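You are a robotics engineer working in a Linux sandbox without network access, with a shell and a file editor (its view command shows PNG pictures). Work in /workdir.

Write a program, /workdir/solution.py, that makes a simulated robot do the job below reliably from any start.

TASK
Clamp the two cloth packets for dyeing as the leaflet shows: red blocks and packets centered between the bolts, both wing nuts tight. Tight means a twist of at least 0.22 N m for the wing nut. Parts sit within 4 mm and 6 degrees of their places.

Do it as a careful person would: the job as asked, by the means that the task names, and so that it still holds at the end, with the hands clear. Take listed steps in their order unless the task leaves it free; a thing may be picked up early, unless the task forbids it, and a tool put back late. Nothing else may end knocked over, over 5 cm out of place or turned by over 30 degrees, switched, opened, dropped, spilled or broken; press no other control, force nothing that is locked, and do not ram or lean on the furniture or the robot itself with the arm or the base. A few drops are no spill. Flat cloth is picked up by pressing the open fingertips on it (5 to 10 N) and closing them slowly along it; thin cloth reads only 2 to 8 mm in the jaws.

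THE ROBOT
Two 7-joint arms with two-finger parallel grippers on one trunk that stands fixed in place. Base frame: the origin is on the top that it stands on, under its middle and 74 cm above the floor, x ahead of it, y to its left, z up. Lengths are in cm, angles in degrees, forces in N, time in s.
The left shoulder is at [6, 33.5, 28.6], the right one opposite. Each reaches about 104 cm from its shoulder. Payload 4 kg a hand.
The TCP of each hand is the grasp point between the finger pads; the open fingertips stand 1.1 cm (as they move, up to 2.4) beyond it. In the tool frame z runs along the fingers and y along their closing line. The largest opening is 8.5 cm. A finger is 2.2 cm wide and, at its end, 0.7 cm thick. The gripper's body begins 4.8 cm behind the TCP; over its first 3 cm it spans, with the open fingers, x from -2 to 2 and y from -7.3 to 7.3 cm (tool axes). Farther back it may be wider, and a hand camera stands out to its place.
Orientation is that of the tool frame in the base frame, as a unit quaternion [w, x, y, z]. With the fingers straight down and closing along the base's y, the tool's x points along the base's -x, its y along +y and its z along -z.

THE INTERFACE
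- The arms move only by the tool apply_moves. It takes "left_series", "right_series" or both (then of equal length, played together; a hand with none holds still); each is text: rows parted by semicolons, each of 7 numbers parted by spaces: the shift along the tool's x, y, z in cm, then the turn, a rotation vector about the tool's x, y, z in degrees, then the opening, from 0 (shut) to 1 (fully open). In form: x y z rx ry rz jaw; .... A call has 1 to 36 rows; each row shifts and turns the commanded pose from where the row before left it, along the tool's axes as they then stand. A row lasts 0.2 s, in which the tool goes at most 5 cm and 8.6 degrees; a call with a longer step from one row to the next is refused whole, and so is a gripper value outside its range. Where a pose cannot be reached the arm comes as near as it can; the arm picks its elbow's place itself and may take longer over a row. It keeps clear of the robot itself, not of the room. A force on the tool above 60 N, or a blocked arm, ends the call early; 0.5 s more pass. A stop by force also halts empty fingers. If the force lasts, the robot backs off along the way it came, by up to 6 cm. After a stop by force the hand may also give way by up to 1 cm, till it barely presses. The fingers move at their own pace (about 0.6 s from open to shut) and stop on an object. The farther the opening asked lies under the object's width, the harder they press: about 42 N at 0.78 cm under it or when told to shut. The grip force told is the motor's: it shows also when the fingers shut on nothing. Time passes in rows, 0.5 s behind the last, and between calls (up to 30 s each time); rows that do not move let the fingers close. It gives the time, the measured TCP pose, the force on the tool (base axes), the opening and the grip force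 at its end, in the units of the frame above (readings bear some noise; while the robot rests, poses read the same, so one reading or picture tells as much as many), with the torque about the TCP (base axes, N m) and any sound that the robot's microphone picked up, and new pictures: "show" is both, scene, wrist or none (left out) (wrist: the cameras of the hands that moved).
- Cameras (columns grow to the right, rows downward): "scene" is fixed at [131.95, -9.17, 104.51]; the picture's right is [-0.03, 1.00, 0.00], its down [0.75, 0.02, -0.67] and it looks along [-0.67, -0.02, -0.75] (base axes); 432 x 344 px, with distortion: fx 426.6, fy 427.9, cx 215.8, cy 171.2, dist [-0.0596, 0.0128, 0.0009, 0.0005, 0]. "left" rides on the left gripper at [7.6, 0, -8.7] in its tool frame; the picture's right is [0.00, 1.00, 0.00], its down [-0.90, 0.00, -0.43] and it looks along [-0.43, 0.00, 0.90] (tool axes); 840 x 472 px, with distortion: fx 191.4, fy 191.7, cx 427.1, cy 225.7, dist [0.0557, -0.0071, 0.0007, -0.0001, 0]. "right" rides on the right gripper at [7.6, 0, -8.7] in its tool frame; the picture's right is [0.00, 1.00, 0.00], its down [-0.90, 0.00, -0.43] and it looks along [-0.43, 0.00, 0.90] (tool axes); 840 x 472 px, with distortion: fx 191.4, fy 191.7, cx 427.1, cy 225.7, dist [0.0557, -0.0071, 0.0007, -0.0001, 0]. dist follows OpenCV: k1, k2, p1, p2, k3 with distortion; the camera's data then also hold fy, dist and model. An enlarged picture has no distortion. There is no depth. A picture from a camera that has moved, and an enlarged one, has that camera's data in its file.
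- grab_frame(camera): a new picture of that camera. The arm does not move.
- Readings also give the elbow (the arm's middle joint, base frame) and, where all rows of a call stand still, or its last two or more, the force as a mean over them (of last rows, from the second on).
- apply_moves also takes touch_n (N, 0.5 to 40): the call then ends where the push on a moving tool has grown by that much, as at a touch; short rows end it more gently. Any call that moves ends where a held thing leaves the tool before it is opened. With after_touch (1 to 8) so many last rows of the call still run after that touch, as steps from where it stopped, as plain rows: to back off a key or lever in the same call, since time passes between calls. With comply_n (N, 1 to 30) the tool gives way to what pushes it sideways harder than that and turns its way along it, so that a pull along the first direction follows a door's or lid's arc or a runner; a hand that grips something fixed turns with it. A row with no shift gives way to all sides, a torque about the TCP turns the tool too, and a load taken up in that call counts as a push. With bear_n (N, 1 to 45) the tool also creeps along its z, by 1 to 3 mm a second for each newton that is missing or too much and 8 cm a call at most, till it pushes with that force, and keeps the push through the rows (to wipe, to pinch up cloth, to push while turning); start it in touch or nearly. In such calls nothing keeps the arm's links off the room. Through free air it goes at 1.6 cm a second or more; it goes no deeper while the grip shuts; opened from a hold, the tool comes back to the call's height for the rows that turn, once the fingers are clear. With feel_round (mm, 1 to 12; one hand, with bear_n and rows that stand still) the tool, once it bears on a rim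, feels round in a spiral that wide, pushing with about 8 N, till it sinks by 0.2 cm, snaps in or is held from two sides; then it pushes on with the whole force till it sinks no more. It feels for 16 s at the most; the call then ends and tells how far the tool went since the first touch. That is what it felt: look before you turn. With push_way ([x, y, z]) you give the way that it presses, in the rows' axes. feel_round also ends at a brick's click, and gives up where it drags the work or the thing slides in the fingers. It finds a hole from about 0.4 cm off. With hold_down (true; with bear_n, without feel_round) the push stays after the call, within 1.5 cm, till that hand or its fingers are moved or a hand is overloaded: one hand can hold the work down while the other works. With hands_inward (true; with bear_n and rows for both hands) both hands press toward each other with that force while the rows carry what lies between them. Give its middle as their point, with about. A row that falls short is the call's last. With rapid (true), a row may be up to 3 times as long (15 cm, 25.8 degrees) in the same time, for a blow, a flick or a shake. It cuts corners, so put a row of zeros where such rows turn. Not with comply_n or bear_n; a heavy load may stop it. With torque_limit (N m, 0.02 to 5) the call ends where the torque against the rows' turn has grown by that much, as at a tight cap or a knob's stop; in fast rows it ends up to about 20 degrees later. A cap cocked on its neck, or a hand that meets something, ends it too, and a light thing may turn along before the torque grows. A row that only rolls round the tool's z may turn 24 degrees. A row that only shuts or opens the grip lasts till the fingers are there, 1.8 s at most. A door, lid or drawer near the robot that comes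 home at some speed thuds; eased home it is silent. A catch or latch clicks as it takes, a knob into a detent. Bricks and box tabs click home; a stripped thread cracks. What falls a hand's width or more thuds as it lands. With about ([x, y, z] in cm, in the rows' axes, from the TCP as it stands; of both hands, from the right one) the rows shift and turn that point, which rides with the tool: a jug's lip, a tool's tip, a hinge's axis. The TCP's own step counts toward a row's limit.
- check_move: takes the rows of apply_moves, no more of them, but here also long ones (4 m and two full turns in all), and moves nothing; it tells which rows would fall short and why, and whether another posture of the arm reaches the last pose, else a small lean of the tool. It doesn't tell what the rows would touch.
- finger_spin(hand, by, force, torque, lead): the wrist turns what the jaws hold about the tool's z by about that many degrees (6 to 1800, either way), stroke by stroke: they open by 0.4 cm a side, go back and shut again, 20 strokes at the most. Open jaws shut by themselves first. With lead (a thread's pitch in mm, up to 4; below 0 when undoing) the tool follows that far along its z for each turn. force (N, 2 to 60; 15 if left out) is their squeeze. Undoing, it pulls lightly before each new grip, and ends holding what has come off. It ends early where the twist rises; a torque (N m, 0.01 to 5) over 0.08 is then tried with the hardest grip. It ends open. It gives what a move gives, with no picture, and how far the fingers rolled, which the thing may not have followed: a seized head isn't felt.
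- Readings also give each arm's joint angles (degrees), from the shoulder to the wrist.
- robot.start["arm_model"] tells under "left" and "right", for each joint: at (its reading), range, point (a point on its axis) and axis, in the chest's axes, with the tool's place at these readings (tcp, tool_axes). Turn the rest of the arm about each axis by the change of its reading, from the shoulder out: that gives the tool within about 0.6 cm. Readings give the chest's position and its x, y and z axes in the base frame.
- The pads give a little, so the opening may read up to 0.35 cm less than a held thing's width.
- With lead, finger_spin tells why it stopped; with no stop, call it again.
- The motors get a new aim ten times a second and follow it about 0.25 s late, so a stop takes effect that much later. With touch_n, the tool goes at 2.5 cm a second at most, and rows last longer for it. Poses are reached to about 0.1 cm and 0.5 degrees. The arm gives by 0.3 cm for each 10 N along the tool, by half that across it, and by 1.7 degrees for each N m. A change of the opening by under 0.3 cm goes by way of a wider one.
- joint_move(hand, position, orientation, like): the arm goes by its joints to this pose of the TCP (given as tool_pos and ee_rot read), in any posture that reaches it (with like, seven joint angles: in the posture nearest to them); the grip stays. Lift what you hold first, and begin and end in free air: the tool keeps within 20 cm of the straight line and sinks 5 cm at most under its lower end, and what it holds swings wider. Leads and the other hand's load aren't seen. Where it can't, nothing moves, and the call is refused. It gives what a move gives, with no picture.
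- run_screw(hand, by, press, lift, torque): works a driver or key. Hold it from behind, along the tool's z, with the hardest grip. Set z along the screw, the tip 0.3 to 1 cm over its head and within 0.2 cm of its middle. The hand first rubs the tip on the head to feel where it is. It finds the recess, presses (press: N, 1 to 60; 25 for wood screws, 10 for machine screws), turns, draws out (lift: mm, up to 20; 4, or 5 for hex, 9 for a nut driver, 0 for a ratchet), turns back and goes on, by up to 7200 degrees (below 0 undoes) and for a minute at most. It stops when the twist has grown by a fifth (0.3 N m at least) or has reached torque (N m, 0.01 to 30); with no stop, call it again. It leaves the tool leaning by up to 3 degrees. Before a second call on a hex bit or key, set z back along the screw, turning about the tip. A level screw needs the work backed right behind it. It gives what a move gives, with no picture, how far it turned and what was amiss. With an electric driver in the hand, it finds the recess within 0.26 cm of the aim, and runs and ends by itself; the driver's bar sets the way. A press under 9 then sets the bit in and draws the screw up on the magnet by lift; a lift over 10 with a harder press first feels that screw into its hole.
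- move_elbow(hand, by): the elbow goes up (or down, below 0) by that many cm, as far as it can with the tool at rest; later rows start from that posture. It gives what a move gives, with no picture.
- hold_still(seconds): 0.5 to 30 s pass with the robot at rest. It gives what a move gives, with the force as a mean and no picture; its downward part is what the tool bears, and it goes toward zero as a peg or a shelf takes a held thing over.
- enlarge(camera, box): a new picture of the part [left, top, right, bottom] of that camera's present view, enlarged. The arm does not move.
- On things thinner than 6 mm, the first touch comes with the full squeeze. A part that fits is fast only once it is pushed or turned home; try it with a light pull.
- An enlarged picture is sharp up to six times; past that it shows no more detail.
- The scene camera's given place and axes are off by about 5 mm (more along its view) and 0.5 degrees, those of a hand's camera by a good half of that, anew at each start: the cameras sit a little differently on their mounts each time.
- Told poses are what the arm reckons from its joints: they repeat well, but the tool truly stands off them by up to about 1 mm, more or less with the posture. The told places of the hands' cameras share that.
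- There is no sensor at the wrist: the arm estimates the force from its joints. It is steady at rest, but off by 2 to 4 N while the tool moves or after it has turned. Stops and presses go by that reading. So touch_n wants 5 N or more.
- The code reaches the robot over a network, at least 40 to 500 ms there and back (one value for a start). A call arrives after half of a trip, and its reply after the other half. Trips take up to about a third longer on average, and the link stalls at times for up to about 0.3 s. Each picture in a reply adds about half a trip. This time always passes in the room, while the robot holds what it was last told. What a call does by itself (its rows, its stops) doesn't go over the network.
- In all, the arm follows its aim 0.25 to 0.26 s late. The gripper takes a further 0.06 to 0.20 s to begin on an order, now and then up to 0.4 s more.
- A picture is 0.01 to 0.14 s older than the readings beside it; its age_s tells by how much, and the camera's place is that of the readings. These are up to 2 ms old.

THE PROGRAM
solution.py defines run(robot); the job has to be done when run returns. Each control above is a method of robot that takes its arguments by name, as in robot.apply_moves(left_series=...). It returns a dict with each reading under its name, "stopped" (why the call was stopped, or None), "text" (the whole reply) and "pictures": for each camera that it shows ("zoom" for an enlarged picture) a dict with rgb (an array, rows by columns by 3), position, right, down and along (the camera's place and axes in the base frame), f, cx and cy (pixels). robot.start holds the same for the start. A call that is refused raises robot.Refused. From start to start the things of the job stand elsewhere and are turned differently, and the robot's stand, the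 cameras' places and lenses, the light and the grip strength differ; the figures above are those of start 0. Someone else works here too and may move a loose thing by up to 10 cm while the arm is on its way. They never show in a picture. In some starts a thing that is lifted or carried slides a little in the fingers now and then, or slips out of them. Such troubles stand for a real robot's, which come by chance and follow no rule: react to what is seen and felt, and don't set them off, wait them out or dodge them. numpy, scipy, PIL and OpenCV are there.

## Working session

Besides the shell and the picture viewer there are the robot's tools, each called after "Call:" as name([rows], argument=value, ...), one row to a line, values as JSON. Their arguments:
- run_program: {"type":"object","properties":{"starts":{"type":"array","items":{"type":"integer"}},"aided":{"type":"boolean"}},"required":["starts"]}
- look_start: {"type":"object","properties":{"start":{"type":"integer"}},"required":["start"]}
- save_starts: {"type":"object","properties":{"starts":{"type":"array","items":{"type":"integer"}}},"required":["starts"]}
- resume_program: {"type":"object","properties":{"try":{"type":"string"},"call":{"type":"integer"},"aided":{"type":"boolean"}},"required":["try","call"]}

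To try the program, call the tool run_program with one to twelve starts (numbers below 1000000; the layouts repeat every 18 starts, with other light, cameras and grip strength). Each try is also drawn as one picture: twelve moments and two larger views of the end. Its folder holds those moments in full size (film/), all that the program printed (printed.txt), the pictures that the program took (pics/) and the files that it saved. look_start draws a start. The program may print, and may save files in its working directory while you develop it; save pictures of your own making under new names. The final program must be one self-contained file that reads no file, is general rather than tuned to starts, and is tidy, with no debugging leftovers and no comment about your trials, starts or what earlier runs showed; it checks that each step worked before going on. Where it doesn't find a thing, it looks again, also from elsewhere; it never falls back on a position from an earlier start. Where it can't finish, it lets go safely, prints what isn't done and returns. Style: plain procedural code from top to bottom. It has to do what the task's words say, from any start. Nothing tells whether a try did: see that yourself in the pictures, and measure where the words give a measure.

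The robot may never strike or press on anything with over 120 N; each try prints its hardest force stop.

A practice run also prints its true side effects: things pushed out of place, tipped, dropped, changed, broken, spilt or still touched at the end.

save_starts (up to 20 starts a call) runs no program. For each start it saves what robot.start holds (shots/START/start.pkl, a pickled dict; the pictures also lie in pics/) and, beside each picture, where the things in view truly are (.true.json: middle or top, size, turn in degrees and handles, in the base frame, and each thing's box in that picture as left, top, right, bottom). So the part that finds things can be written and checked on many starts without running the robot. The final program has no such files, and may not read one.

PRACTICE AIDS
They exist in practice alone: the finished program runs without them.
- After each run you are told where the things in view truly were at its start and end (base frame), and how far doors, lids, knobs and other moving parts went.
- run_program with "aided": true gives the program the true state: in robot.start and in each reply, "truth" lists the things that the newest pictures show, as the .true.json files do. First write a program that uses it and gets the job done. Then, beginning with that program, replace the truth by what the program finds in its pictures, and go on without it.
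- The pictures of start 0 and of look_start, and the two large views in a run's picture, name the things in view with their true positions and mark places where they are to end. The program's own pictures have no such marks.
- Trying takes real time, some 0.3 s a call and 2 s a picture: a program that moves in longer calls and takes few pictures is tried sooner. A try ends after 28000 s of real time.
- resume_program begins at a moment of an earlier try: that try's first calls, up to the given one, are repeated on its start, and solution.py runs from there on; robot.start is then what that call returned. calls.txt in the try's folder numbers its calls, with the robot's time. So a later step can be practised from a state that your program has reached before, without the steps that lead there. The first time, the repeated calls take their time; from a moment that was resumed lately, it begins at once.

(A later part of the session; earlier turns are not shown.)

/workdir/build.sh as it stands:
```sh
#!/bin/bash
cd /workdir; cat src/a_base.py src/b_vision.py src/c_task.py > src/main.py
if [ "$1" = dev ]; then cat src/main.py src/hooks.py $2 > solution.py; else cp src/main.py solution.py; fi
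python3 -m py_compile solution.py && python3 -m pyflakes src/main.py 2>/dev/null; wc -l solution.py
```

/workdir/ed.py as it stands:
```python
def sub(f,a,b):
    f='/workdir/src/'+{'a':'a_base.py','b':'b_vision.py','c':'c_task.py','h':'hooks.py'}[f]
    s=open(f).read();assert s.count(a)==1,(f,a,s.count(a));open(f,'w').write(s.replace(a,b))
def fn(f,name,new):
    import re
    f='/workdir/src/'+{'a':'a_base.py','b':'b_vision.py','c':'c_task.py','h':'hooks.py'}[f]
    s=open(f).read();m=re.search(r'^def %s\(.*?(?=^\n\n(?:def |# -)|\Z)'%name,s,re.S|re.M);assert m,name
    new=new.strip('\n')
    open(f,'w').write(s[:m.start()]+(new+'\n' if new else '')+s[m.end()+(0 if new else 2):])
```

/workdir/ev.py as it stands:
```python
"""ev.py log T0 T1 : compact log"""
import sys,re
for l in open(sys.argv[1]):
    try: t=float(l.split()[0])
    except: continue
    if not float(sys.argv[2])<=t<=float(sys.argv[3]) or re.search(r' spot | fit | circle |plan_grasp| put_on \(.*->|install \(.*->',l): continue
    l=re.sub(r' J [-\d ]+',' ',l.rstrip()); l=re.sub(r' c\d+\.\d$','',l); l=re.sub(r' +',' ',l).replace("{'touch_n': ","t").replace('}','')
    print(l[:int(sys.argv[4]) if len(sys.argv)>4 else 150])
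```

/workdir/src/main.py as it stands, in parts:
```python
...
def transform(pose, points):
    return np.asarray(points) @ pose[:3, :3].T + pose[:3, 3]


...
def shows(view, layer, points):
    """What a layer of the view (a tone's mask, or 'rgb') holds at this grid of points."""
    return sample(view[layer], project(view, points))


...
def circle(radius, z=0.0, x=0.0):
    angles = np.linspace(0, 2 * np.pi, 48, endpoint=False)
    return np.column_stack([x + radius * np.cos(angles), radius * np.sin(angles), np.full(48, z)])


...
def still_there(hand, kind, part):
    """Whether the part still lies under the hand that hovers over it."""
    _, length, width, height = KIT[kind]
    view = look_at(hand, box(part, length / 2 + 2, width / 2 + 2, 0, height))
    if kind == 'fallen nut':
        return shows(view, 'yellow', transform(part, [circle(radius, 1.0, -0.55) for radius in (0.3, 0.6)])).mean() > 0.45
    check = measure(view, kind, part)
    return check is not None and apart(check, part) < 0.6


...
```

Call:
resume_program(try="041_start416", call=240, aided=true)

```text
start 416: the program ran to its end; ended at 965 s after 239 calls; force stops 0; side effects: none; picture: runs/042_start416/film.png
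truly, at the start (base frame, cm): resist block middle [62.8, -22.0, 1.8], turned -12.0 degrees; cloth packet middle [46.5, -28.0, 1.9], turned 93.0 degrees; cloth packet middle [55.0, -28.0, 1.9], turned 86.0 degrees; resist block middle [65.4, -30.5, 1.8], turned 161.0 degrees; clamp bar middle [67.2, -4.2, 1.9], turned -125.0 degrees; steel washer middle [63.5, 15.0, 2.0], turned 90.0 degrees; steel washer middle [55.5, 15.0, 2.0], turned 90.0 degrees; wing nut middle [63.5, 23.0, 2.2], turned 110.0 degrees; wing nut middle [55.5, 23.0, 2.2], turned 130.0 degrees; clamp leaflet middle [24.5, -14.1, 13.3], turned 98.0 degrees; clamp base middle [51.5, -5.0, 6.4], turned 90.0 degrees; project board middle [55.5, -5.0, 1.0], turned 90.0 degrees
truly, at the end (base frame, cm): resist block middle [51.2, -5.0, 3.9], turned 63.0 degrees; cloth packet middle [51.3, -5.0, 5.4], turned 90.0 degrees; cloth packet middle [51.3, -5.0, 7.0], turned 90.0 degrees; resist block middle [51.3, -5.0, 8.4], turned -109.0 degrees; clamp bar middle [51.4, -5.0, 9.9], turned -89.0 degrees; steel washer middle [51.5, -12.9, 10.8], turned 44.0 degrees; steel washer middle [51.5, 3.1, 10.8], turned 133.0 degrees; wing nut middle [51.4, 3.1, 12.0], turned 94.0 degrees; wing nut middle [62.6, 3.7, 2.2], turned 160.0 degrees; project board middle [55.5, -5.0, 1.0], turned 90.0 degrees; clamp base middle [51.4, -4.9, 6.4], turned 90.0 degrees; clamp leaflet middle [24.5, -14.1, 13.3], turned 98.0 degrees
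0 3.6 FAIL the fallen nut does not come free
1 0 tilt 90 lean 6 True w 3.92 20.9 -> tilt 0
2 3.6 FAIL a move fell short
3 dropped -> tilt 90
4 3.6 tilt 90 lean 0 False w 3.88 4.6 -> tilt 90
5 0 FAIL a move was stopped: stopped in row 4 (left hand): the held thing left the tool; 
6 3.6 tilt 120 lean 0 False w 3.96 6.6 -> tilt 120
7 0 tilt 120 lean 30 True w 3.96 20.4 -> tilt 0
8 dropped -> tilt 0
9 dropped -> tilt 0
10 dropped -> tilt 90
11 0 tilt 90 lean 30 True w 3.92 21.0 -> tilt 0
12 dropped -> tilt 90
13 0 tilt 90 lean 30 True w 3.92 20.4 -> tilt 0
```

```bash
cd /workdir && grep -n "come free\|fell short\|left the tool" runs/042_start416/log.txt | cut -c1-100; cat runs/042_start416/printed.txt; python3 ev.py runs/042_start416/log.txt 520 550 230 | head -20; echo ...;  python3 ev.py runs/042_start416/log.txt 595 650 200 | head -40
```

```text
11: 539.3    #250 l 3 {'touch_n': 10} D[62.85 -4.08 4.08|h-8.1 t6.1] w 3.6 F [0.4, -0.2, -0.4] Tz -0
157: 695.0    #332 l 4  D[62.82 -0.65 18.00|h69.8 t30.2] w 0.0 F [-0.3, -1.0, -0.8] Tz -0.19 J 26 56
0 3.6 FAIL the fallen nut does not come free
1 0 tilt 90 lean 6 True w 3.92 20.9 -> tilt 0
2 3.6 FAIL a move fell short
3 dropped -> tilt 90
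4 3.6 tilt 90 lean 0 False w 3.88 4.6 -> tilt 90
5 0 FAIL a move was stopped: stopped in row 4 (left hand): the held thing left the tool; 
6 3.6 tilt 120 lean 0 False w 3.96 6.6 -> tilt 120
7 0 tilt 120 lean 30 True w 3.96 20.4 -> tilt 0
8 dropped -> tilt 0
9 dropped -> tilt 0
10 dropped -> tilt 90
11 0 tilt 90 lean 30 True w 3.92 21.0 -> tilt 0
12 dropped -> tilt 90
13 0 tilt 90 lean 30 True w 3.92 20.4 -> tilt 0
 524.2 truth block(51.3 -5.0 4.0 y62.0 t0) block(51.5 -4.9 8.4 y-108.0 t0) mp bar(51.4 -4.9 9.9 y-90.0 t0) ng nut(51.5 3.1 12.0 y94.0 t0) ng nut(62.6 -4.0 1.9 y80.0 t90) p base(51.5 -4.9 6.4 y90.0 t0) packet(51.5 -5.0 5.4 y90.0 t0
 529.7 #244 l 17 D[56.35 0.04 18.00|h-33.8 t0.5] w 5.4 F [0.1, -0.6, -1.7] Tz -0.04 
 529.7 measure (view245 fallen nut [62.47 -5.07 1.10|h0.0 t0.0]) -> [62.66 -4.02 1.10|h-8.2 t0.0] TRUE [62.6, -4.0, 1.9] y80.0 t90 z0.5
 533.1 #246 l 8 D[62.81 -4.07 6.98|h-8.1 t6.1] w 5.4 F [-0.2, -0.9, -0.9] Tz 0.14 
 533.1 still_there (left fallen nut [62.66 -4.02 1.10|h-8.2 t0.0]) -> True 
 536.3 #248 l 9 t8 D[62.82 -4.09 3.49|h-8.1 t6.1] w 5.4 F [1.0, -0.5, 0.8] Tz -0.17 
 537.8 #249 l 2 D[62.91 -4.11 3.74|h-8.1 t6.0] w 3.68 F [0.6, -0.5, 2.8] Tz -0.18 
 537.8 truth ng nut(62.6 -4.0 2.0 y80.0 t92)
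 539.3 #250 l 3 t10 D[62.85 -4.08 4.08|h-8.1 t6.1] w 3.6 F [0.4, -0.2, -0.4] Tz -0.09 stopped in row 3 (left hand): the held thing left the tool; the commanded pose is now the measured one
 539.3 truth ng nut(62.7 -3.9 1.9 y85.0 t90)
 539.3 == let_go ()
 541.0 #251 l 4 D[62.12 -3.62 18.00|h-8.2 t6.0] w 3.6 F [0.3, -0.1, -0.8] Tz 0.0 
 541.0 let_go () -> None 
 545.0 #253 l 6 D[55.95 0.23 18.03|h-33.6 t0.2] w 3.6 F [-0.7, 0.1, 1.5] Tz 0.06 
 545.0 measure (view254 fallen nut [62.68 -4.99 1.10|h0.0 t0.0]) -> [62.78 -3.92 1.10|h-3.0 t0.0] TRUE [62.7, -3.9, 1.9] y85.0 t90 z0.5
 548.6 #255 l 9 D[62.95 -3.85 7.01|h-2.9 t6.3] w 5.48 F [0.6, 0.3, 0.1] Tz 0.07 
 548.6 still_there (left fallen nut [62.78 -3.92 1.10|h-3.0 t0.0]) -> True 
...
 595.6 #278 l 2 D[62.69 -2.11 3.67|h-111.8 t0.1] w 1.44 F [-1.6, 1.4, 0.5] Tz -0.06 
 595.6 truth ng nut(62.6 -2.1 2.2 y-89.0 t1)
 597.0 #279 l 3 t10 D[62.60 -2.11 4.60|h-111.8 t0.1] w 1.44 F [1.2, 0.5, -0.3] Tz -0.05 
 597.0 truth ng nut(62.6 -2.1 3.1 y-89.0 t1)
 598.2 #280 l 2 D[62.58 -2.14 7.51|h-111.8 t0.1] w 1.44 F [0.8, 0.3, -0.8] Tz 0.11 
 598.2 truth ng nut(62.6 -2.1 6.0 y-89.0 t1)
 598.2 pick (left nut [62.62 -2.11 1.10|h-89.3 t0.0] view273) -> D[0.03 0.00 2.57|h-22.5 t0.0] 
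 599.9 #281 l 4 D[62.61 -2.09 17.87|h-111.8 t0.2] w 1.44 F [1.0, 0.1, -1.8] Tz 0.21 
 599.9 truth ng nut(62.6 -2.1 16.1 y-89.0 t0)
 599.9 free_place (left) -> [62.53 -1.90 1.10|h-89.3 t0.0] 
 603.9 #284 l 10 D[61.42 -2.11 8.75|h-108.5 t33.1] w 1.44 F [2.1, 0.5, 21.0] Tz 0.15 
 603.9 truth block(51.5 -4.9 8.4 y-109.0 t4) mp bar(51.5 -4.9 10.1 y-90.0 t10) ng nut(62.4 -2.1 7.2 y-89.0 t33) packet(51.5 -5.0 5.4 y90.0 t2) packet(51.5 -4.9 6.9 y90.0 t2) washer(51.5 3.1 10.1 y134.
 606.3 #285 l 2 D[61.71 -1.98 8.92|h-108.8 t32.5] w 3.96 F [3.9, -0.5, 1.1] Tz -0.03 
 606.3 truth block(51.3 -5.0 8.5 y-109.0 t2) mp bar(51.4 -4.9 10.0 y-90.0 t5) ng nut(62.5 -1.8 2.2 y-118.0 t0) packet(51.4 -5.0 5.4 y90.0 t0) packet(51.4 -5.0 7.0 y90.0 t1) washer(51.5 -12.9 11.6 y44.
 607.7 #286 l 3 D[60.68 -2.04 16.26|h-107.9 t34.9] w 4.0 F [0.3, -0.8, -1.0] Tz 0.06 
 607.7 truth block(51.4 -5.1 8.4 y-109.0 t0) mp bar(51.5 -5.0 9.9 y-90.0 t0) packet(51.4 -5.0 7.0 y90.0 t0) washer(51.5 -13.0 10.8 y43.0 t0) washer(51.5 3.0 10.8 y132.0 t0)
 607.7 == let_go ()
 608.7 #287 l 1 D[60.67 -2.05 17.94|h-107.9 t35.0] w 4.0 F [0.9, -0.1, -2.0] Tz 0.02 
 608.7 let_go () -> None 
 614.3 #289 l 16 D[56.21 2.18 17.98|h-32.2 t0.3] w 4.0 F [1.0, -2.5, -2.5] Tz 0.29 
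 616.8 #290 ELBOW left D[56.20 2.19 17.97|h-32.2 t0.3] [50.9, 48.2, 42.7, 65.7, -31.4, 77.2, 20.6] [26.48, 8.91, 56.3] None
 616.8 truth block(51.3 -5.1 3.9 y62.0 t0)
 616.8 measure (view291 fallen nut [62.58 -1.89 1.10|h0.0 t0.0]) -> None TRUE [62.5, -1.8, 2.2] y-118.0 t0 z1.1
 616.8 measure (view291 nut [62.58 -1.89 1.10|h0.0 t0.0]) -> [62.55 -1.87 1.10|h62.7 t0.0] TRUE [62.5, -1.8, 2.2] y-118.0 t0 z1.1
 621.0 #292 l 13 D[62.62 -2.00 7.26|h40.0 t0.3] w 3.2 F [1.5, -2.9, -0.7] Tz 0.15 
 623.0 #293 ELBOW left D[62.61 -1.96 7.25|h40.1 t0.3] [40.2, 62.1, 24.3, 49.4, -22.5, 72.0, -61.0] [34.89, 9.38, 48.11] None
 623.0 measure (view294 nut [62.55 -1.87 1.10|h62.7 t0.0]) -> [62.50 -1.88 1.10|h58.5 t0.0] TRUE [62.5, -1.8, 2.2] y-118.0 t0 z1.1
 623.0 still_there (left nut [62.55 -1.87 1.10|h62.7 t0.0]) -> True 
 624.7 #295 l 1 D[62.52 -1.83 7.18|h40.1 t0.1] w 3.2 F [1.1, -1.7, -0.7] Tz 0.14 
 627.3 #296 l 9 t8 D[62.57 -1.88 3.72|h40.1 t0.1] w 3.2 F [-0.1, -0.7, -1.4] Tz 0.1 
 628.8 #297 l 2 D[62.58 -1.87 3.74|h40.1 t0.1] w 1.44 F [0.7, -1.0, -1.3] Tz 0.07 
 628.8 truth ng nut(62.5 -1.9 2.2 y-118.0 t1)
 630.2 #298 l 3 t10 D[62.50 -1.86 4.61|h40.1 t0.1] w 1.44 F [0.0, 0.9, -0.2] Tz -0.08 
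 630.2 truth ng nut(62.5 -1.8 3.0 y-118.0 t1)
 631.4 #299 l 2 D[62.53 -1.83 7.54|h40.1 t0.1] w 1.44 F [0.3, 0.4, -0.3] Tz -0.06 
 631.4 truth ng nut(62.5 -1.8 6.0 y-118.0 t1)
 631.4 pick (left nut [62.55 -1.87 1.10|h62.7 t0.0] view291) -> D[-0.02 0.00 2.64|h-22.5 t0.0] 
 633.1 #300 l 4 D[62.52 -1.78 17.96|h40.1 t0.0] w 1.44 F [-0.8, 1.1, -0.5] Tz 0.01 
 633.1 truth ng nut(62.5 -1.8 16.4 y-118.0 t0)
 633.1 truth ng nut(62.5 -1.8 16.5 y-118.0 t1)
```

```bash
cd /workdir && python3 - <<'E'
from ed import *
sub('c',"""        return shows(view, 'yellow', transform(part, [circle(radius, 1.0, -0.55) for radius in (0.3, 0.6)])).mean() > 0.45
""","""        hub = transform(part, [circle(radius, 1.0, -0.55) for radius in (0.3, 0.6)])
        return shows(view, 'yellow', hub).mean() > 0.45
""")
E
./build.sh; awk 'length>120' solution.py; grep -n "open(\|pickle\|truth\|_log" solution.py; cmp solution.py src/main.py && echo clean
cat > off.py <<'E'
"""off.py < pasted end truth"""
E
rm off.py
```

```text
1386 solution.py
clean
```

Call:
run_program(starts=[504,505,506,507,508,509,510,511,512,513,514,515])

```text
start 504: the program ran to its end; ended at 876 s after 496 calls; force stops 0; side effects: none; picture: runs/043_start504/film.png
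truly, at the start (base frame, cm): resist block middle [38.5, -23.0, 1.8], turned 45.0 degrees; cloth packet middle [23.7, -13.8, 1.9], turned 48.0 degrees; cloth packet middle [30.5, -20.9, 1.9], turned -136.0 degrees; resist block middle [32.9, -29.4, 1.8], turned 45.0 degrees; clamp bar middle [57.4, -10.9, 1.9], turned 46.0 degrees; steel washer middle [66.1, 4.6, 2.0], turned 45.0 degrees; steel washer middle [60.5, 10.2, 2.0], turned 45.0 degrees; wing nut middle [71.8, 10.2, 2.2], turned 65.0 degrees; wing nut middle [66.1, 14.5, 2.2], turned -179.0 degrees; clamp leaflet middle [24.6, 17.9, 13.3], turned 42.0 degrees; clamp base middle [43.5, -1.1, 6.4], turned 45.0 degrees; project board middle [46.3, -3.9, 1.0], turned 45.0 degrees
truly, at the end (base frame, cm): resist block middle [43.5, -1.0, 3.9], turned 86.0 degrees; cloth packet middle [43.5, -1.0, 5.4], turned 42.0 degrees; cloth packet middle [43.6, -1.1, 7.0], turned -138.0 degrees; resist block middle [43.5, -0.9, 8.4], turned 71.0 degrees; clamp bar middle [43.5, -1.1, 9.9], turned 41.0 degrees; steel washer middle [37.5, -6.4, 10.8], turned 126.0 degrees; steel washer middle [49.5, 4.2, 10.8], turned 127.0 degrees; wing nut middle [49.4, 4.2, 11.9], turned 38.0 degrees; wing nut middle [37.5, -6.4, 11.9], turned -132.0 degrees; yellow t-shirt middle [74.1, 49.0, 3.2], its own corners (two of the hem, then the upper outer ends) [[80.0, 43.8, 0.1], [74.3, 48.3, 0.1], [77.6, 59.5, 0.1], [72.5, 39.7, 0.1]], the middle of its top edge [69.8, 56.5, 0.5], 20% lying open; yarn cake middle [47.7, 72.5, 3.0], turned 18.0 degrees; clamp leaflet middle [24.6, 17.9, 13.3], turned 42.0 degrees
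Trying again: a move was stopped: stopped in row 3 (left hand): the held thing left the tool; the commanded pose is now the measured one
Done: the packets are clamped and both wing nuts are tight.

start 505: the program ran to its end; ended at 853 s after 458 calls; force stops 0; side effects: none; picture: runs/043_start505/film.png
truly, at the start (base frame, cm): resist block middle [42.1, -19.5, 1.8], turned 45.0 degrees; cloth packet middle [27.2, -10.3, 1.9], turned 48.0 degrees; cloth packet middle [33.2, -16.3, 1.9], turned 41.0 degrees; resist block middle [36.4, -25.8, 1.8], turned 45.0 degrees; clamp bar middle [57.5, -11.3, 1.9], turned -122.0 degrees; steel washer middle [69.7, 8.1, 2.0], turned 45.0 degrees; steel washer middle [64.0, 13.8, 2.0], turned 45.0 degrees; wing nut middle [75.3, 13.8, 2.2], turned 65.0 degrees; wing nut middle [69.7, 19.4, 2.2], turned 85.0 degrees; clamp leaflet middle [22.8, 17.7, 13.3], turned 37.0 degrees; clamp base middle [47.0, 2.5, 6.4], turned 45.0 degrees; project board middle [49.9, -0.4, 1.0], turned 45.0 degrees
truly, at the end (base frame, cm): resist block middle [47.0, 2.7, 3.9], turned 74.0 degrees; cloth packet middle [47.0, 2.6, 5.4], turned 44.0 degrees; cloth packet middle [47.1, 2.7, 7.0], turned 44.0 degrees; resist block middle [47.1, 2.6, 8.4], turned 73.0 degrees; clamp bar middle [47.1, 2.6, 9.9], turned -137.0 degrees; steel washer middle [41.3, -2.9, 10.8], turned 42.0 degrees; steel washer middle [52.9, 8.2, 10.8], turned 59.0 degrees; wing nut middle [41.2, -2.9, 11.9], turned 47.0 degrees; wing nut middle [52.8, 8.1, 11.9], turned 45.0 degrees; yellow t-shirt middle [77.6, 52.6, 3.2], its own corners (two of the hem, then the upper outer ends) [[83.5, 47.3, 0.1], [77.8, 51.8, 0.1], [81.1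, 63.0, 0.1], [76.1, 43.3, 0.1]], the middle of its top edge [73.3, 60.1, 0.5], 20% lying open; yarn cake middle [51.3, 76.0, 3.0], turned 18.0 degrees
Done: the packets are clamped and both wing nuts are tight.

start 506: the program ran to its end; ended at 902 s after 459 calls; force stops 0; side effects: none; picture: runs/043_start506/film.png
truly, at the start (base frame, cm): resist block middle [62.8, -22.0, 1.8], turned -12.0 degrees; cloth packet middle [46.5, -28.0, 1.9], turned 93.0 degrees; cloth packet middle [55.0, -28.0, 1.9], turned 86.0 degrees; resist block middle [65.4, -30.5, 1.8], turned 161.0 degrees; clamp bar middle [67.2, -4.2, 1.9], turned -125.0 degrees; steel washer middle [63.5, 15.0, 2.0], turned 90.0 degrees; steel washer middle [55.5, 15.0, 2.0], turned 90.0 degrees; wing nut middle [63.5, 23.0, 2.2], turned 110.0 degrees; wing nut middle [55.5, 23.0, 2.2], turned 130.0 degrees; clamp leaflet middle [24.5, -14.2, 13.3], turned 98.0 degrees; clamp base middle [51.5, -5.0, 6.4], turned 90.0 degrees; project board middle [55.5, -5.0, 1.0], turned 90.0 degrees
truly, at the end (base frame, cm): cloth packet middle [51.3, -4.9, 5.4], turned 88.0 degrees; cloth packet middle [51.4, -4.8, 7.0], turned 87.0 degrees; resist block middle [51.4, -4.9, 8.4], turned -110.0 degrees; clamp bar middle [51.4, -4.9, 9.9], turned -92.0 degrees; steel washer middle [51.6, 3.1, 10.8], turned 54.0 degrees; steel washer middle [51.0, -12.8, 10.8], turned 42.0 degrees; wing nut middle [51.0, -12.9, 11.9], turned -115.0 degrees; wing nut middle [51.7, 3.1, 11.9], turned -143.0 degrees; yellow t-shirt middle [37.7, 52.1, 3.2], its own corners (two of the hem, then the upper outer ends) [[45.6, 52.5, 0.1], [38.4, 51.7, 0.1], [32.8, 61.9, 0.1], [43.2, 44.4,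 0.1]], the middle of its top edge [29.3, 54.3, 0.5], 20% lying open
Trying again: the white packet is no longer where it was
Done: the packets are clamped and both wing nuts are tight.

start 507: the program ran to its end; ended at 843 s after 460 calls; force stops 0; side effects: none; picture: runs/043_start507/film.png
truly, at the start (base frame, cm): resist block middle [59.2, -27.2, 1.8], turned 105.0 degrees; cloth packet middle [41.5, -33.0, 1.9], turned 93.0 degrees; cloth packet middle [50.0, -33.0, 1.9], turned 86.0 degrees; resist block middle [59.0, -37.5, 1.8], turned 90.0 degrees; clamp bar middle [58.4, -4.8, 1.9], turned -80.0 degrees; steel washer middle [58.5, 10.0, 2.0], turned 90.0 degrees; steel washer middle [50.5, 10.0, 2.0], turned 90.0 degrees; wing nut middle [58.8, 16.3, 2.2], turned -139.0 degrees; wing nut middle [50.5, 18.0, 2.2], turned 130.0 degrees; clamp base middle [46.5, -10.0, 6.4], turned 90.0 degrees; clamp leaflet middle [18.7, 1.2, 13.3], turned 89.0 degrees; project board middle [50.5, -10.0, 1.0], turned 90.0 degrees; yellow t-shirt middle [32.7, 47.1, 3.2], its own corners (two of the hem, then the upper outer ends) [[40.6, 47.6, 0.1], [33.4, 46.7, 0.1], [27.7, 56.9, 0.1], [38.2, 39.4, 0.1]], the middle of its top edge [24.3, 49.3, 0.5], 20% lying open
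truly, at the end (base frame, cm): cloth packet middle [46.7, -10.0, 5.4], turned -91.0 degrees; cloth packet middle [46.6, -9.9, 7.0], turned 89.0 degrees; resist block middle [46.7, -10.0, 8.4], turned 180.0 degrees; clamp bar middle [46.7, -9.9, 9.9], turned -91.0 degrees; steel washer middle [46.5, -17.9, 10.8], turned 110.0 degrees; steel washer middle [46.7, -1.9, 10.8], turned 127.0 degrees; wing nut middle [46.7, -2.0, 11.9], turned -148.0 degrees; wing nut middle [46.5, -18.0, 11.9], turned -111.0 degrees; yellow t-shirt middle [32.7, 47.1, 3.2], its own corners (two of the hem, then the upper outer ends) [[40.6, 47.6, 0.1], [33.4, 46.7, 0.1], [27.7, 56.9, 0.1], [38.2, 39.4, 0.1]], the middle of its top edge [24.3, 49.3, 0.5], 20% lying open
Done: the packets are clamped and both wing nuts are tight.

start 508: the program ran to its end; ended at 950 s after 533 calls; force stops 0; side effects: none; picture: runs/043_start508/film.png
truly, at the start (base frame, cm): resist block middle [62.6, -24.4, 1.8], turned 45.0 degrees; cloth packet middle [46.5, -28.0, 1.9], turned 93.0 degrees; cloth packet middle [55.0, -28.0, 1.9], turned 86.0 degrees; resist block middle [64.0, -32.5, 1.8], turned 90.0 degrees; clamp bar middle [72.8, -15.3, 1.6], turned 91.0 degrees; steel washer middle [63.5, 15.0, 2.0], turned 90.0 degrees; steel washer middle [55.5, 15.0, 2.0], turned 90.0 degrees; wing nut middle [63.5, 23.0, 2.2], turned 110.0 degrees; wing nut middle [53.6, 23.3, 2.2], turned 9.0 degrees; clamp leaflet middle [23.2, 1.5, 13.3], turned 98.0 degrees; clamp base middle [51.5, -5.0, 6.4], turned 90.0 degrees; project board middle [55.5, -5.0, 1.0], turned 90.0 degrees
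truly, at the end (base frame, cm): resist block middle [51.6, -4.8, 8.4], turned 119.0 degrees; cloth packet middle [51.6, -4.9, 5.4], turned 88.0 degrees; cloth packet middle [51.6, -4.8, 7.0], turned 88.0 degrees; clamp bar middle [51.6, -4.9, 9.9], turned 88.0 degrees; steel washer middle [51.3, -12.8, 10.8], turned 42.0 degrees; steel washer middle [51.8, 3.2, 10.8], turned 126.0 degrees; wing nut middle [51.8, 3.1, 11.9], turned -147.0 degrees; wing nut middle [51.2, -12.9, 11.9], turned 44.0 degrees; yellow t-shirt middle [37.7, 52.1, 3.2], its own corners (two of the hem, then the upper outer ends) [[45.6, 52.5, 0.1], [38.4, 51.7, 0.1], [32.8, 61.9, 0.1], [43.2, 44.4, 0.1]], the middle of its top edge [29.3, 54.3, 0.5], 20% lying open
Done: the packets are clamped and both wing nuts are tight.

start 509: the program ran to its end; ended at 964 s after 484 calls; force stops 0; side effects: none; picture: runs/043_start509/film.png
truly, at the start (base frame, cm): resist block middle [76.0, -21.6, 1.8], turned 135.0 degrees; cloth packet middle [66.9, -38.8, 1.9], turned 2.0 degrees; cloth packet middle [72.8, -30.4, 1.9], turned 131.0 degrees; resist block middle [82.4, -27.2, 1.8], turned 135.0 degrees; clamp bar middle [65.7, -11.1, 1.9], turned 119.0 degrees; steel washer middle [48.4, 6.0, 2.0], turned 135.0 degrees; steel washer middle [42.8, 0.4, 2.0], turned 135.0 degrees; wing nut middle [42.7, 9.2, 2.2], turned 84.0 degrees; wing nut middle [37.1, 6.0, 2.2], turned 175.0 degrees; clamp leaflet middle [41.3, -41.6, 13.3], turned 131.0 degrees; clamp base middle [54.1, -16.6, 6.4], turned 135.0 degrees; project board middle [56.9, -13.8, 1.0], turned 135.0 degrees
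truly, at the end (base frame, cm): resist block middle [54.1, -16.6, 3.9], turned 73.0 degrees; cloth packet middle [54.2, -16.7, 5.4], turned -47.0 degrees; cloth packet middle [54.1, -16.6, 7.0], turned 133.0 degrees; resist block middle [54.2, -16.5, 8.4], turned 58.0 degrees; clamp bar middle [54.2, -16.6, 9.9], turned 133.0 degrees; steel washer middle [59.6, -22.5, 10.8], turned 99.0 degrees; steel washer middle [48.7, -10.8, 10.8], turned 112.0 degrees; wing nut middle [48.7, -10.9, 11.9], turned 102.0 degrees; wing nut middle [59.6, -22.5, 11.9], turned -54.0 degrees; clamp leaflet middle [41.3, -41.6, 13.3], turned 131.0 degrees; clamp base middle [54.2, -16.7, 6.4], turned 133.0 degrees
Done: the packets are clamped and both wing nuts are tight.

start 510: the program ran to its end; ended at 888 s after 457 calls; force stops 0; side effects: none; picture: runs/043_start510/film.png
truly, at the start (base frame, cm): resist block middle [42.1, -19.4, 1.8], turned 45.0 degrees; cloth packet middle [27.2, -10.3, 1.9], turned 48.0 degrees; cloth packet middle [33.2, -16.3, 1.9], turned 41.0 degrees; resist block middle [35.7, -24.8, 1.8], turned 163.0 degrees; clamp bar middle [60.7, -3.3, 1.9], turned 7.0 degrees; steel washer middle [69.7, 8.1, 2.0], turned 45.0 degrees; steel washer middle [64.0, 13.8, 2.0], turned 45.0 degrees; wing nut middle [75.3, 13.8, 2.2], turned 65.0 degrees; wing nut middle [69.7, 19.4, 2.2], turned 85.0 degrees; clamp leaflet middle [26.9, 22.6, 13.3], turned 44.0 degrees; clamp base middle [47.0, 2.5, 6.4], turned 45.0 degrees; project board middle [49.9, -0.4, 1.0], turned 45.0 degrees
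truly, at the end (base frame, cm): resist block middle [47.1, 2.6, 3.9], turned 74.0 degrees; cloth packet middle [47.2, 2.6, 5.4], turned 44.0 degrees; cloth packet middle [47.3, 2.6, 7.0], turned 44.0 degrees; resist block middle [47.2, 2.8, 8.4], turned -169.0 degrees; clamp bar middle [47.2, 2.6, 9.9], turned 44.0 degrees; steel washer middle [41.4, -2.9, 10.8], turned 42.0 degrees; steel washer middle [52.9, 8.2, 10.8], turned 64.0 degrees; wing nut middle [41.4, -2.9, 11.9], turned 66.0 degrees; wing nut middle [52.9, 8.1, 11.9], turned 39.0 degrees; clamp leaflet middle [26.9, 22.6, 13.3], turned 44.0 degrees; yellow t-shirt middle [77.6, 52.6, 3.2], its own corners (two of the hem, then the upper outer ends) [[83.5, 47.3, 0.1], [77.8, 51.8, 0.1], [81.1, 63.0, 0.1], [76.1, 43.3, 0.1]], the middle of its top edge [73.3, 60.1, 0.5], 20% lying open; yarn cake middle [51.3, 76.0, 3.0], turned 18.0 degrees
Done: the packets are clamped and both wing nuts are tight.

start 511: the program ran to its end; ended at 832 s after 452 calls; force stops 0; side effects: none; picture: runs/043_start511/film.png
truly, at the start (base frame, cm): resist block middle [63.5, -24.0, 1.8], turned 90.0 degrees; cloth packet middle [46.5, -28.0, 1.9], turned 93.0 degrees; cloth packet middle [55.0, -28.0, 1.9], turned 86.0 degrees; resist block middle [64.9, -31.3, 1.8], turned -72.0 degrees; clamp bar middle [60.6, -4.2, 1.9], turned -88.0 degrees; steel washer middle [63.5, 15.0, 2.0], turned 90.0 degrees; steel washer middle [55.5, 15.0, 2.0], turned 90.0 degrees; wing nut middle [62.7, 22.2, 2.2], turned 78.0 degrees; wing nut middle [56.7, 21.5, 2.2], turned 38.0 degrees; clamp leaflet middle [22.9, 1.5, 13.3], turned 85.0 degrees; clamp base middle [51.5, -5.0, 6.4], turned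 90.0 degrees; project board middle [55.5, -5.0, 1.0], turned 90.0 degrees
truly, at the end (base frame, cm): resist block middle [51.7, -4.9, 3.9], turned 164.0 degrees; cloth packet middle [51.7, -5.0, 5.4], turned 88.0 degrees; cloth packet middle [51.7, -4.9, 7.0], turned 89.0 degrees; resist block middle [51.6, -4.8, 8.4], turned 16.0 degrees; clamp bar middle [51.7, -4.9, 9.9], turned -91.0 degrees; steel washer middle [51.5, -12.9, 10.8], turned 42.0 degrees; steel washer middle [51.8, 3.1, 10.8], turned 127.0 degrees; wing nut middle [51.5, -12.9, 11.9], turned 74.0 degrees; wing nut middle [51.8, 3.1, 11.9], turned 49.0 degrees; yellow t-shirt middle [37.7, 52.1, 3.2], its own corners (two of the hem, then the upper outer ends) [[45.6, 52.6, 0.1], [38.4, 51.7, 0.1], [32.7, 61.9, 0.1], [43.2, 44.4, 0.1]], the middle of its top edge [29.3, 54.3, 0.5], 20% lying open
Trying again: the nut is no longer where it was
Done: the packets are clamped and both wing nuts are tight.

start 512: the program ran to its end; ended at 872 s after 489 calls; force stops 0; side effects: none; picture: runs/043_start512/film.png
truly, at the start (base frame, cm): resist block middle [64.5, -22.2, 1.8], turned -144.0 degrees; cloth packet middle [46.5, -28.0, 1.9], turned 93.0 degrees; cloth packet middle [55.0, -28.0, 1.9], turned 86.0 degrees; resist block middle [64.0, -32.5, 1.8], turned 90.0 degrees; clamp bar middle [72.6, 3.7, 1.7], turned -91.0 degrees; steel washer middle [63.5, 15.0, 2.0], turned 90.0 degrees; steel washer middle [55.5, 15.0, 2.0], turned 90.0 degrees; wing nut middle [63.4, 21.1, 2.2], turned 61.0 degrees; wing nut middle [55.5, 23.0, 2.2], turned 130.0 degrees; clamp base middle [51.5, -5.0, 6.4], turned 90.0 degrees; clamp leaflet middle [23.3, -2.9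, 13.3], turned 83.0 degrees; project board middle [55.5, -5.0, 1.0], turned 90.0 degrees; yellow t-shirt middle [37.7, 52.1, 3.2], its own corners (two of the hem, then the upper outer ends) [[45.6, 52.6, 0.1], [38.4, 51.7, 0.1], [32.7, 61.9, 0.1], [43.2, 44.4, 0.1]], the middle of its top edge [29.3, 54.3, 0.5], 20% lying open
truly, at the end (base frame, cm): resist block middle [51.5, -4.8, 3.9], turned -71.0 degrees; cloth packet middle [51.5, -4.8, 5.4], turned 88.0 degrees; cloth packet middle [51.5, -4.8, 7.0], turned 88.0 degrees; resist block middle [51.5, -4.8, 8.4], turned 178.0 degrees; clamp bar middle [51.5, -4.8, 9.9], turned -91.0 degrees; steel washer middle [51.2, -12.8, 10.8], turned 41.0 degrees; steel washer middle [51.7, 3.2, 10.8], turned 54.0 degrees; wing nut middle [51.7, 3.2, 11.9], turned 39.0 degrees; wing nut middle [51.2, -12.8, 11.9], turned -110.0 degrees; yellow t-shirt middle [37.7, 52.1, 3.2], its own corners (two of the hem, then the upper outer ends) [[45.6, 52.6, 0.1], [38.4, 51.7, 0.1], [32.7, 61.9, 0.1], [43.2, 44.4, 0.1]], the middle of its top edge [29.3, 54.3, 0.5], 20% lying open
Done: the packets are clamped and both wing nuts are tight.

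start 513: the program ran to its end; ended at 919 s after 494 calls; force stops 0; side effects: none; picture: runs/043_start513/film.png
truly, at the start (base frame, cm): resist block middle [41.1, -20.6, 1.8], turned 45.0 degrees; cloth packet middle [27.2, -10.3, 1.9], turned 48.0 degrees; cloth packet middle [33.2, -16.3, 1.9], turned 41.0 degrees; resist block middle [36.4, -25.8, 1.8], turned 45.0 degrees; clamp bar middle [77.9, 8.6, 1.9], turned -133.0 degrees; steel washer middle [69.7, 8.1, 2.0], turned 45.0 degrees; steel washer middle [64.0, 13.8, 2.0], turned 45.0 degrees; wing nut middle [75.3, 13.8, 2.2], turned 65.0 degrees; wing nut middle [68.9, 17.7, 2.2], turned -154.0 degrees; clamp base middle [47.0, 2.5, 6.4], turned 45.0 degrees; project board middle [49.9, -0.4, 1.0], turned 45.0 degrees; clamp leaflet middle [24.1, 14.6, 13.3], turned 47.0 degrees
truly, at the end (base frame, cm): resist block middle [47.4, 2.6, 8.4], turned 130.0 degrees; cloth packet middle [47.2, 2.6, 5.4], turned 43.0 degrees; cloth packet middle [47.2, 2.6, 7.0], turned 43.0 degrees; resist block middle [47.1, 2.7, 3.9], turned 73.0 degrees; clamp bar middle [47.3, 2.6, 9.9], turned -137.0 degrees; steel washer middle [41.3, -2.8, 10.8], turned 65.0 degrees; steel washer middle [53.0, 8.1, 10.8], turned 63.0 degrees; wing nut middle [41.2, -2.8, 11.9], turned 66.0 degrees; wing nut middle [53.0, 8.0, 11.9], turned -155.0 degrees; yellow t-shirt middle [77.6, 52.6, 3.2], its own corners (two of the hem, then the upper outer ends) [[83.5, 47.3, 0.1], [77.8, 51.8, 0.1], [81.1, 63.0, 0.1], [76.1, 43.3, 0.1]], the middle of its top edge [73.3, 60.1, 0.5], 20% lying open; yarn cake middle [51.3, 76.0, 3.0], turned 18.0 degrees
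Trying again: the block is no longer where it was
Done: the packets are clamped and both wing nuts are tight.

start 514: the program ran to its end; ended at 854 s after 473 calls; force stops 0; side effects: none; picture: runs/043_start514/film.png
truly, at the start (base frame, cm): resist block middle [63.5, -24.0, 1.8], turned 90.0 degrees; cloth packet middle [45.4, -27.3, 1.9], turned -75.0 degrees; cloth packet middle [55.0, -28.0, 1.9], turned 86.0 degrees; resist block middle [64.0, -32.5, 1.8], turned 90.0 degrees; clamp bar middle [71.2, -6.5, 1.9], turned -94.0 degrees; steel washer middle [63.5, 15.0, 2.0], turned 90.0 degrees; steel washer middle [55.5, 15.0, 2.0], turned 90.0 degrees; wing nut middle [63.5, 23.0, 2.2], turned 110.0 degrees; wing nut middle [55.5, 23.0, 2.2], turned 130.0 degrees; clamp leaflet middle [25.3, 1.8, 13.3], turned 94.0 degrees; clamp base middle [51.5, -5.0, 6.4], turned 90.0 degrees; project board middle [55.5, -5.0, 1.0], turned 90.0 degrees
truly, at the end (base frame, cm): cloth packet middle [51.4, -5.0, 5.4], turned 89.0 degrees; cloth packet middle [51.5, -4.9, 7.0], turned 89.0 degrees; resist block middle [51.5, -4.9, 8.4], turned 180.0 degrees; clamp bar middle [51.4, -4.9, 9.9], turned -90.0 degrees; steel washer middle [51.3, -12.9, 10.8], turned 29.0 degrees; steel washer middle [51.5, 3.1, 10.8], turned 124.0 degrees; wing nut middle [51.5, 3.1, 11.9], turned -137.0 degrees; wing nut middle [51.4, -12.9, 11.9], turned -126.0 degrees; yellow t-shirt middle [37.7, 52.1, 3.2], its own corners (two of the hem, then the upper outer ends) [[45.6, 52.6, 0.1], [38.4, 51.7, 0.1], [32.7, 61.9, 0.1], [43.2, 44.4, 0.1]], the middle of its top edge [29.3, 54.3, 0.5], 20% lying open
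Done: the packets are clamped and both wing nuts are tight.

start 515: the program ran to its end; ended at 354 s after 202 calls; force stops 0; side effects: none; picture: runs/043_start515/film.png
truly, at the start (base frame, cm): resist block middle [58.5, -19.0, 1.8], turned 90.0 degrees; cloth packet middle [41.5, -23.0, 1.9], turned 93.0 degrees; cloth packet middle [50.0, -23.0, 1.9], turned 86.0 degrees; resist block middle [57.7, -28.9, 1.8], turned -40.0 degrees; clamp bar middle [62.2, 1.3, 1.9], turned -63.0 degrees; steel washer middle [58.5, 20.0, 2.0], turned 90.0 degrees; steel washer middle [50.5, 20.0, 2.0], turned 90.0 degrees; wing nut middle [58.5, 28.0, 2.2], turned 110.0 degrees; wing nut middle [50.5, 28.0, 2.2], turned 130.0 degrees; clamp base middle [46.5, 0.0, 6.4], turned 90.0 degrees; project board middle [50.5, 0.0, 1.0], turned 90.0 degrees; clamp leaflet middle [17.4, -5.1, 13.3], turned 94.0 degrees
truly, at the end (base frame, cm): resist block middle [46.6, 0.0, 4.0], turned 165.0 degrees; cloth packet middle [46.5, 0.0, 5.4], turned 90.0 degrees; cloth packet middle [54.4, -8.0, 1.9], turned 89.0 degrees; resist block middle [57.7, -28.9, 1.8], turned -40.0 degrees; clamp bar middle [62.2, 1.3, 1.9], turned -63.0 degrees; steel washer middle [58.5, 20.0, 2.0], turned 90.0 degrees; steel washer middle [50.5, 20.0, 2.0], turned 90.0 degrees; wing nut middle [58.5, 28.0, 2.2], turned 110.0 degrees; wing nut middle [50.5, 28.0, 2.2], turned 130.0 degrees; yellow t-shirt middle [32.7, 57.1, 3.2], its own corners (two of the hem, then the upper outer ends) [[40.6, 57.5, 0.1], [33.4, 56.7, 0.1], [27.8, 66.9, 0.1], [38.2, 49.4, 0.1]], the middle of its top edge [24.3, 59.3, 0.5], 20% lying open
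Trying again: a move was stopped: stopped in row 8 (right hand): the held thing left the tool; the commanded pose is now the measured one
Trying again: the fingers met something beside the yellow packet
Trying again: the fingers met something beside the yellow packet
Trying again: the fingers met something beside the yellow packet
Trying again: the fingers met something beside the yellow packet
Trying again: the fingers met something beside the yellow packet
Trying again: the fingers met something beside the yellow packet
Trying again: the fingers met something beside the yellow packet
Trying again: the fingers met something beside the yellow packet
Trying again: the fingers met something beside the yellow packet
Trying again: the fingers met something beside the yellow packet
Trying again: the fingers met something beside the yellow packet
Trying again: the fingers met something beside the yellow packet
Trying again: the fingers met something beside the yellow packet
Trying again: the fingers met something beside the yellow packet
Trying again: the fingers met something beside the yellow packet
Trying again: the fingers met something beside the yellow packet
Trying again: the fingers met something beside the yellow packet
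Trying again: the fingers met something beside the yellow packet
Trying again: the fingers met something beside the yellow packet
Gave up: the yellow packet could not be put in its place. Not done: yellow packet, block, bar, washer, washer, nut, nut, tightening the nuts.
```

View /workdir/runs/043_start515/film.png

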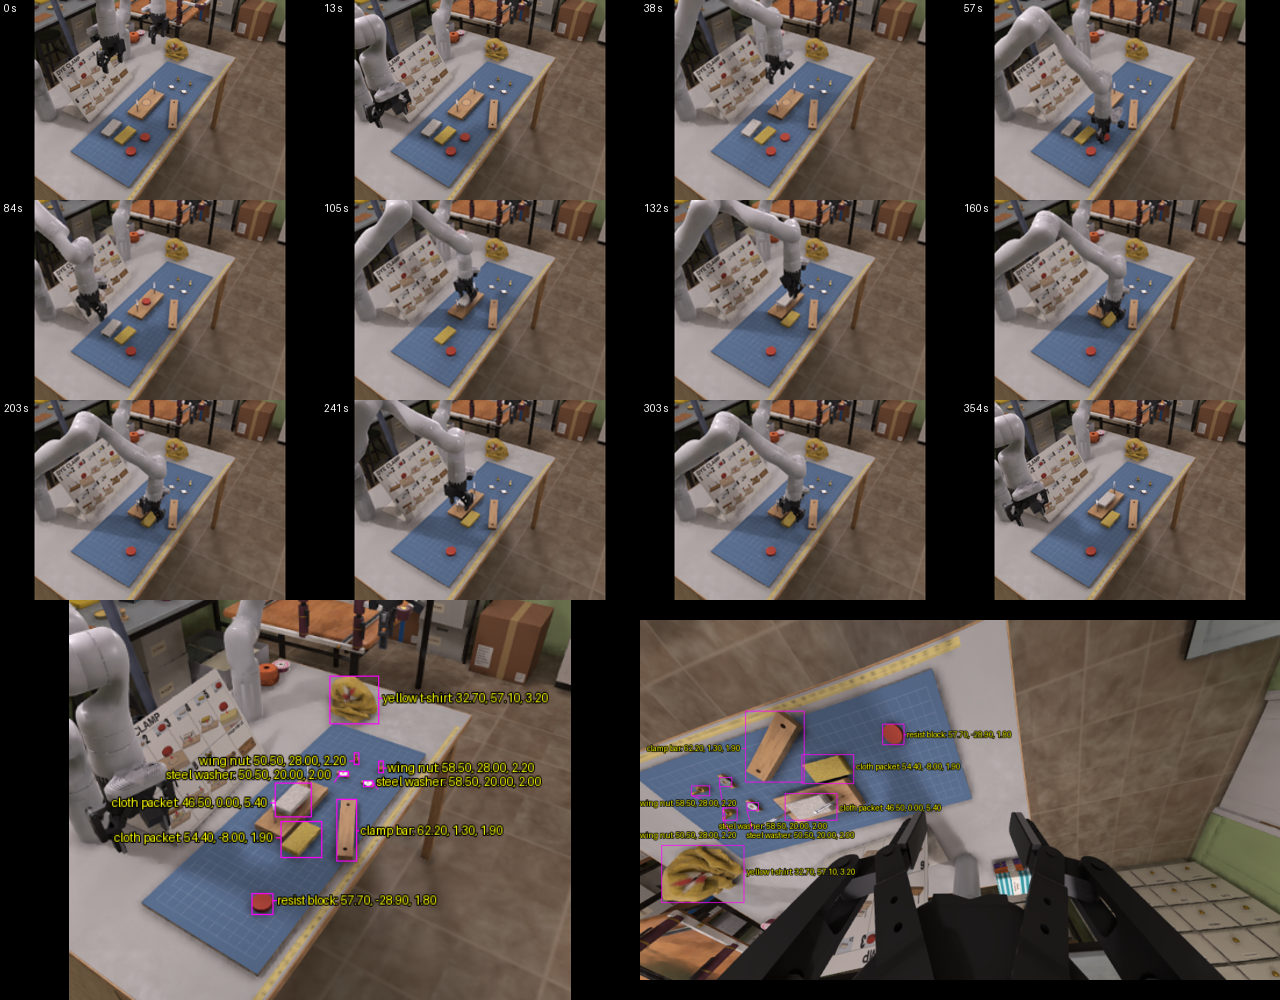

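```bash
cd /workdir; sed -n 55,90p runs/043_start515/calls.txt | tr '\n' ';'; echo; ls runs/043_start515/pics/*.png | sed -n 22,36p; tail -3 runs/043_start515/printed.txt
```

```text
55 116.7 s enlarge;56 119.2 s apply_moves;57 119.5 s enlarge;58 122.3 s apply_moves;59 124.4 s apply_moves;60 125.8 s apply_moves;61 127.0 s apply_moves;62 129.4 s apply_moves;63 130.8 s apply_moves;64 132.2 s apply_moves;65 135.5 s apply_moves;66 135.8 s enlarge;67 136.4 s grab_frame;68 141.1 s apply_moves;69 141.4 s enlarge;70 143.7 s apply_moves;71 144.0 s enlarge;72 145.2 s apply_moves;73 148.2 s apply_moves;74 150.0 s apply_moves;75 150.2 s grab_frame;76 153.4 s apply_moves;77 153.7 s enlarge;78 155.9 s apply_moves;79 156.3 s enlarge;80 157.6 s apply_moves;81 160.3 s apply_moves;82 162.0 s apply_moves;83 162.3 s grab_frame;84 165.1 s apply_moves;85 165.4 s enlarge;86 167.8 s apply_moves;87 168.1 s enlarge;88 171.1 s apply_moves;89 172.9 s apply_moves;90 173.1 s grab_frame;
runs/043_start515/pics/069_zoom.png
runs/043_start515/pics/070_right.png
runs/043_start515/pics/072_zoom.png
runs/043_start515/pics/075_zoom.png
runs/043_start515/pics/086_zoom.png
runs/043_start515/pics/087_right.png
runs/043_start515/pics/090_zoom.png
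runs/043_start515/pics/092_zoom.png
runs/043_start515/pics/097_right.png
runs/043_start515/pics/099_zoom.png
runs/043_start515/pics/101_zoom.png
runs/043_start515/pics/106_right.png
runs/043_start515/pics/108_zoom.png
runs/043_start515/pics/110_zoom.png
runs/043_start515/pics/114_right.png
Trying again: the fingers met something beside the yellow packet
Trying again: the fingers met something beside the yellow packet
Gave up: the yellow packet could not be put in its place. Not done: yellow packet, block, bar, washer, washer, nut, nut, tightening the nuts.
```

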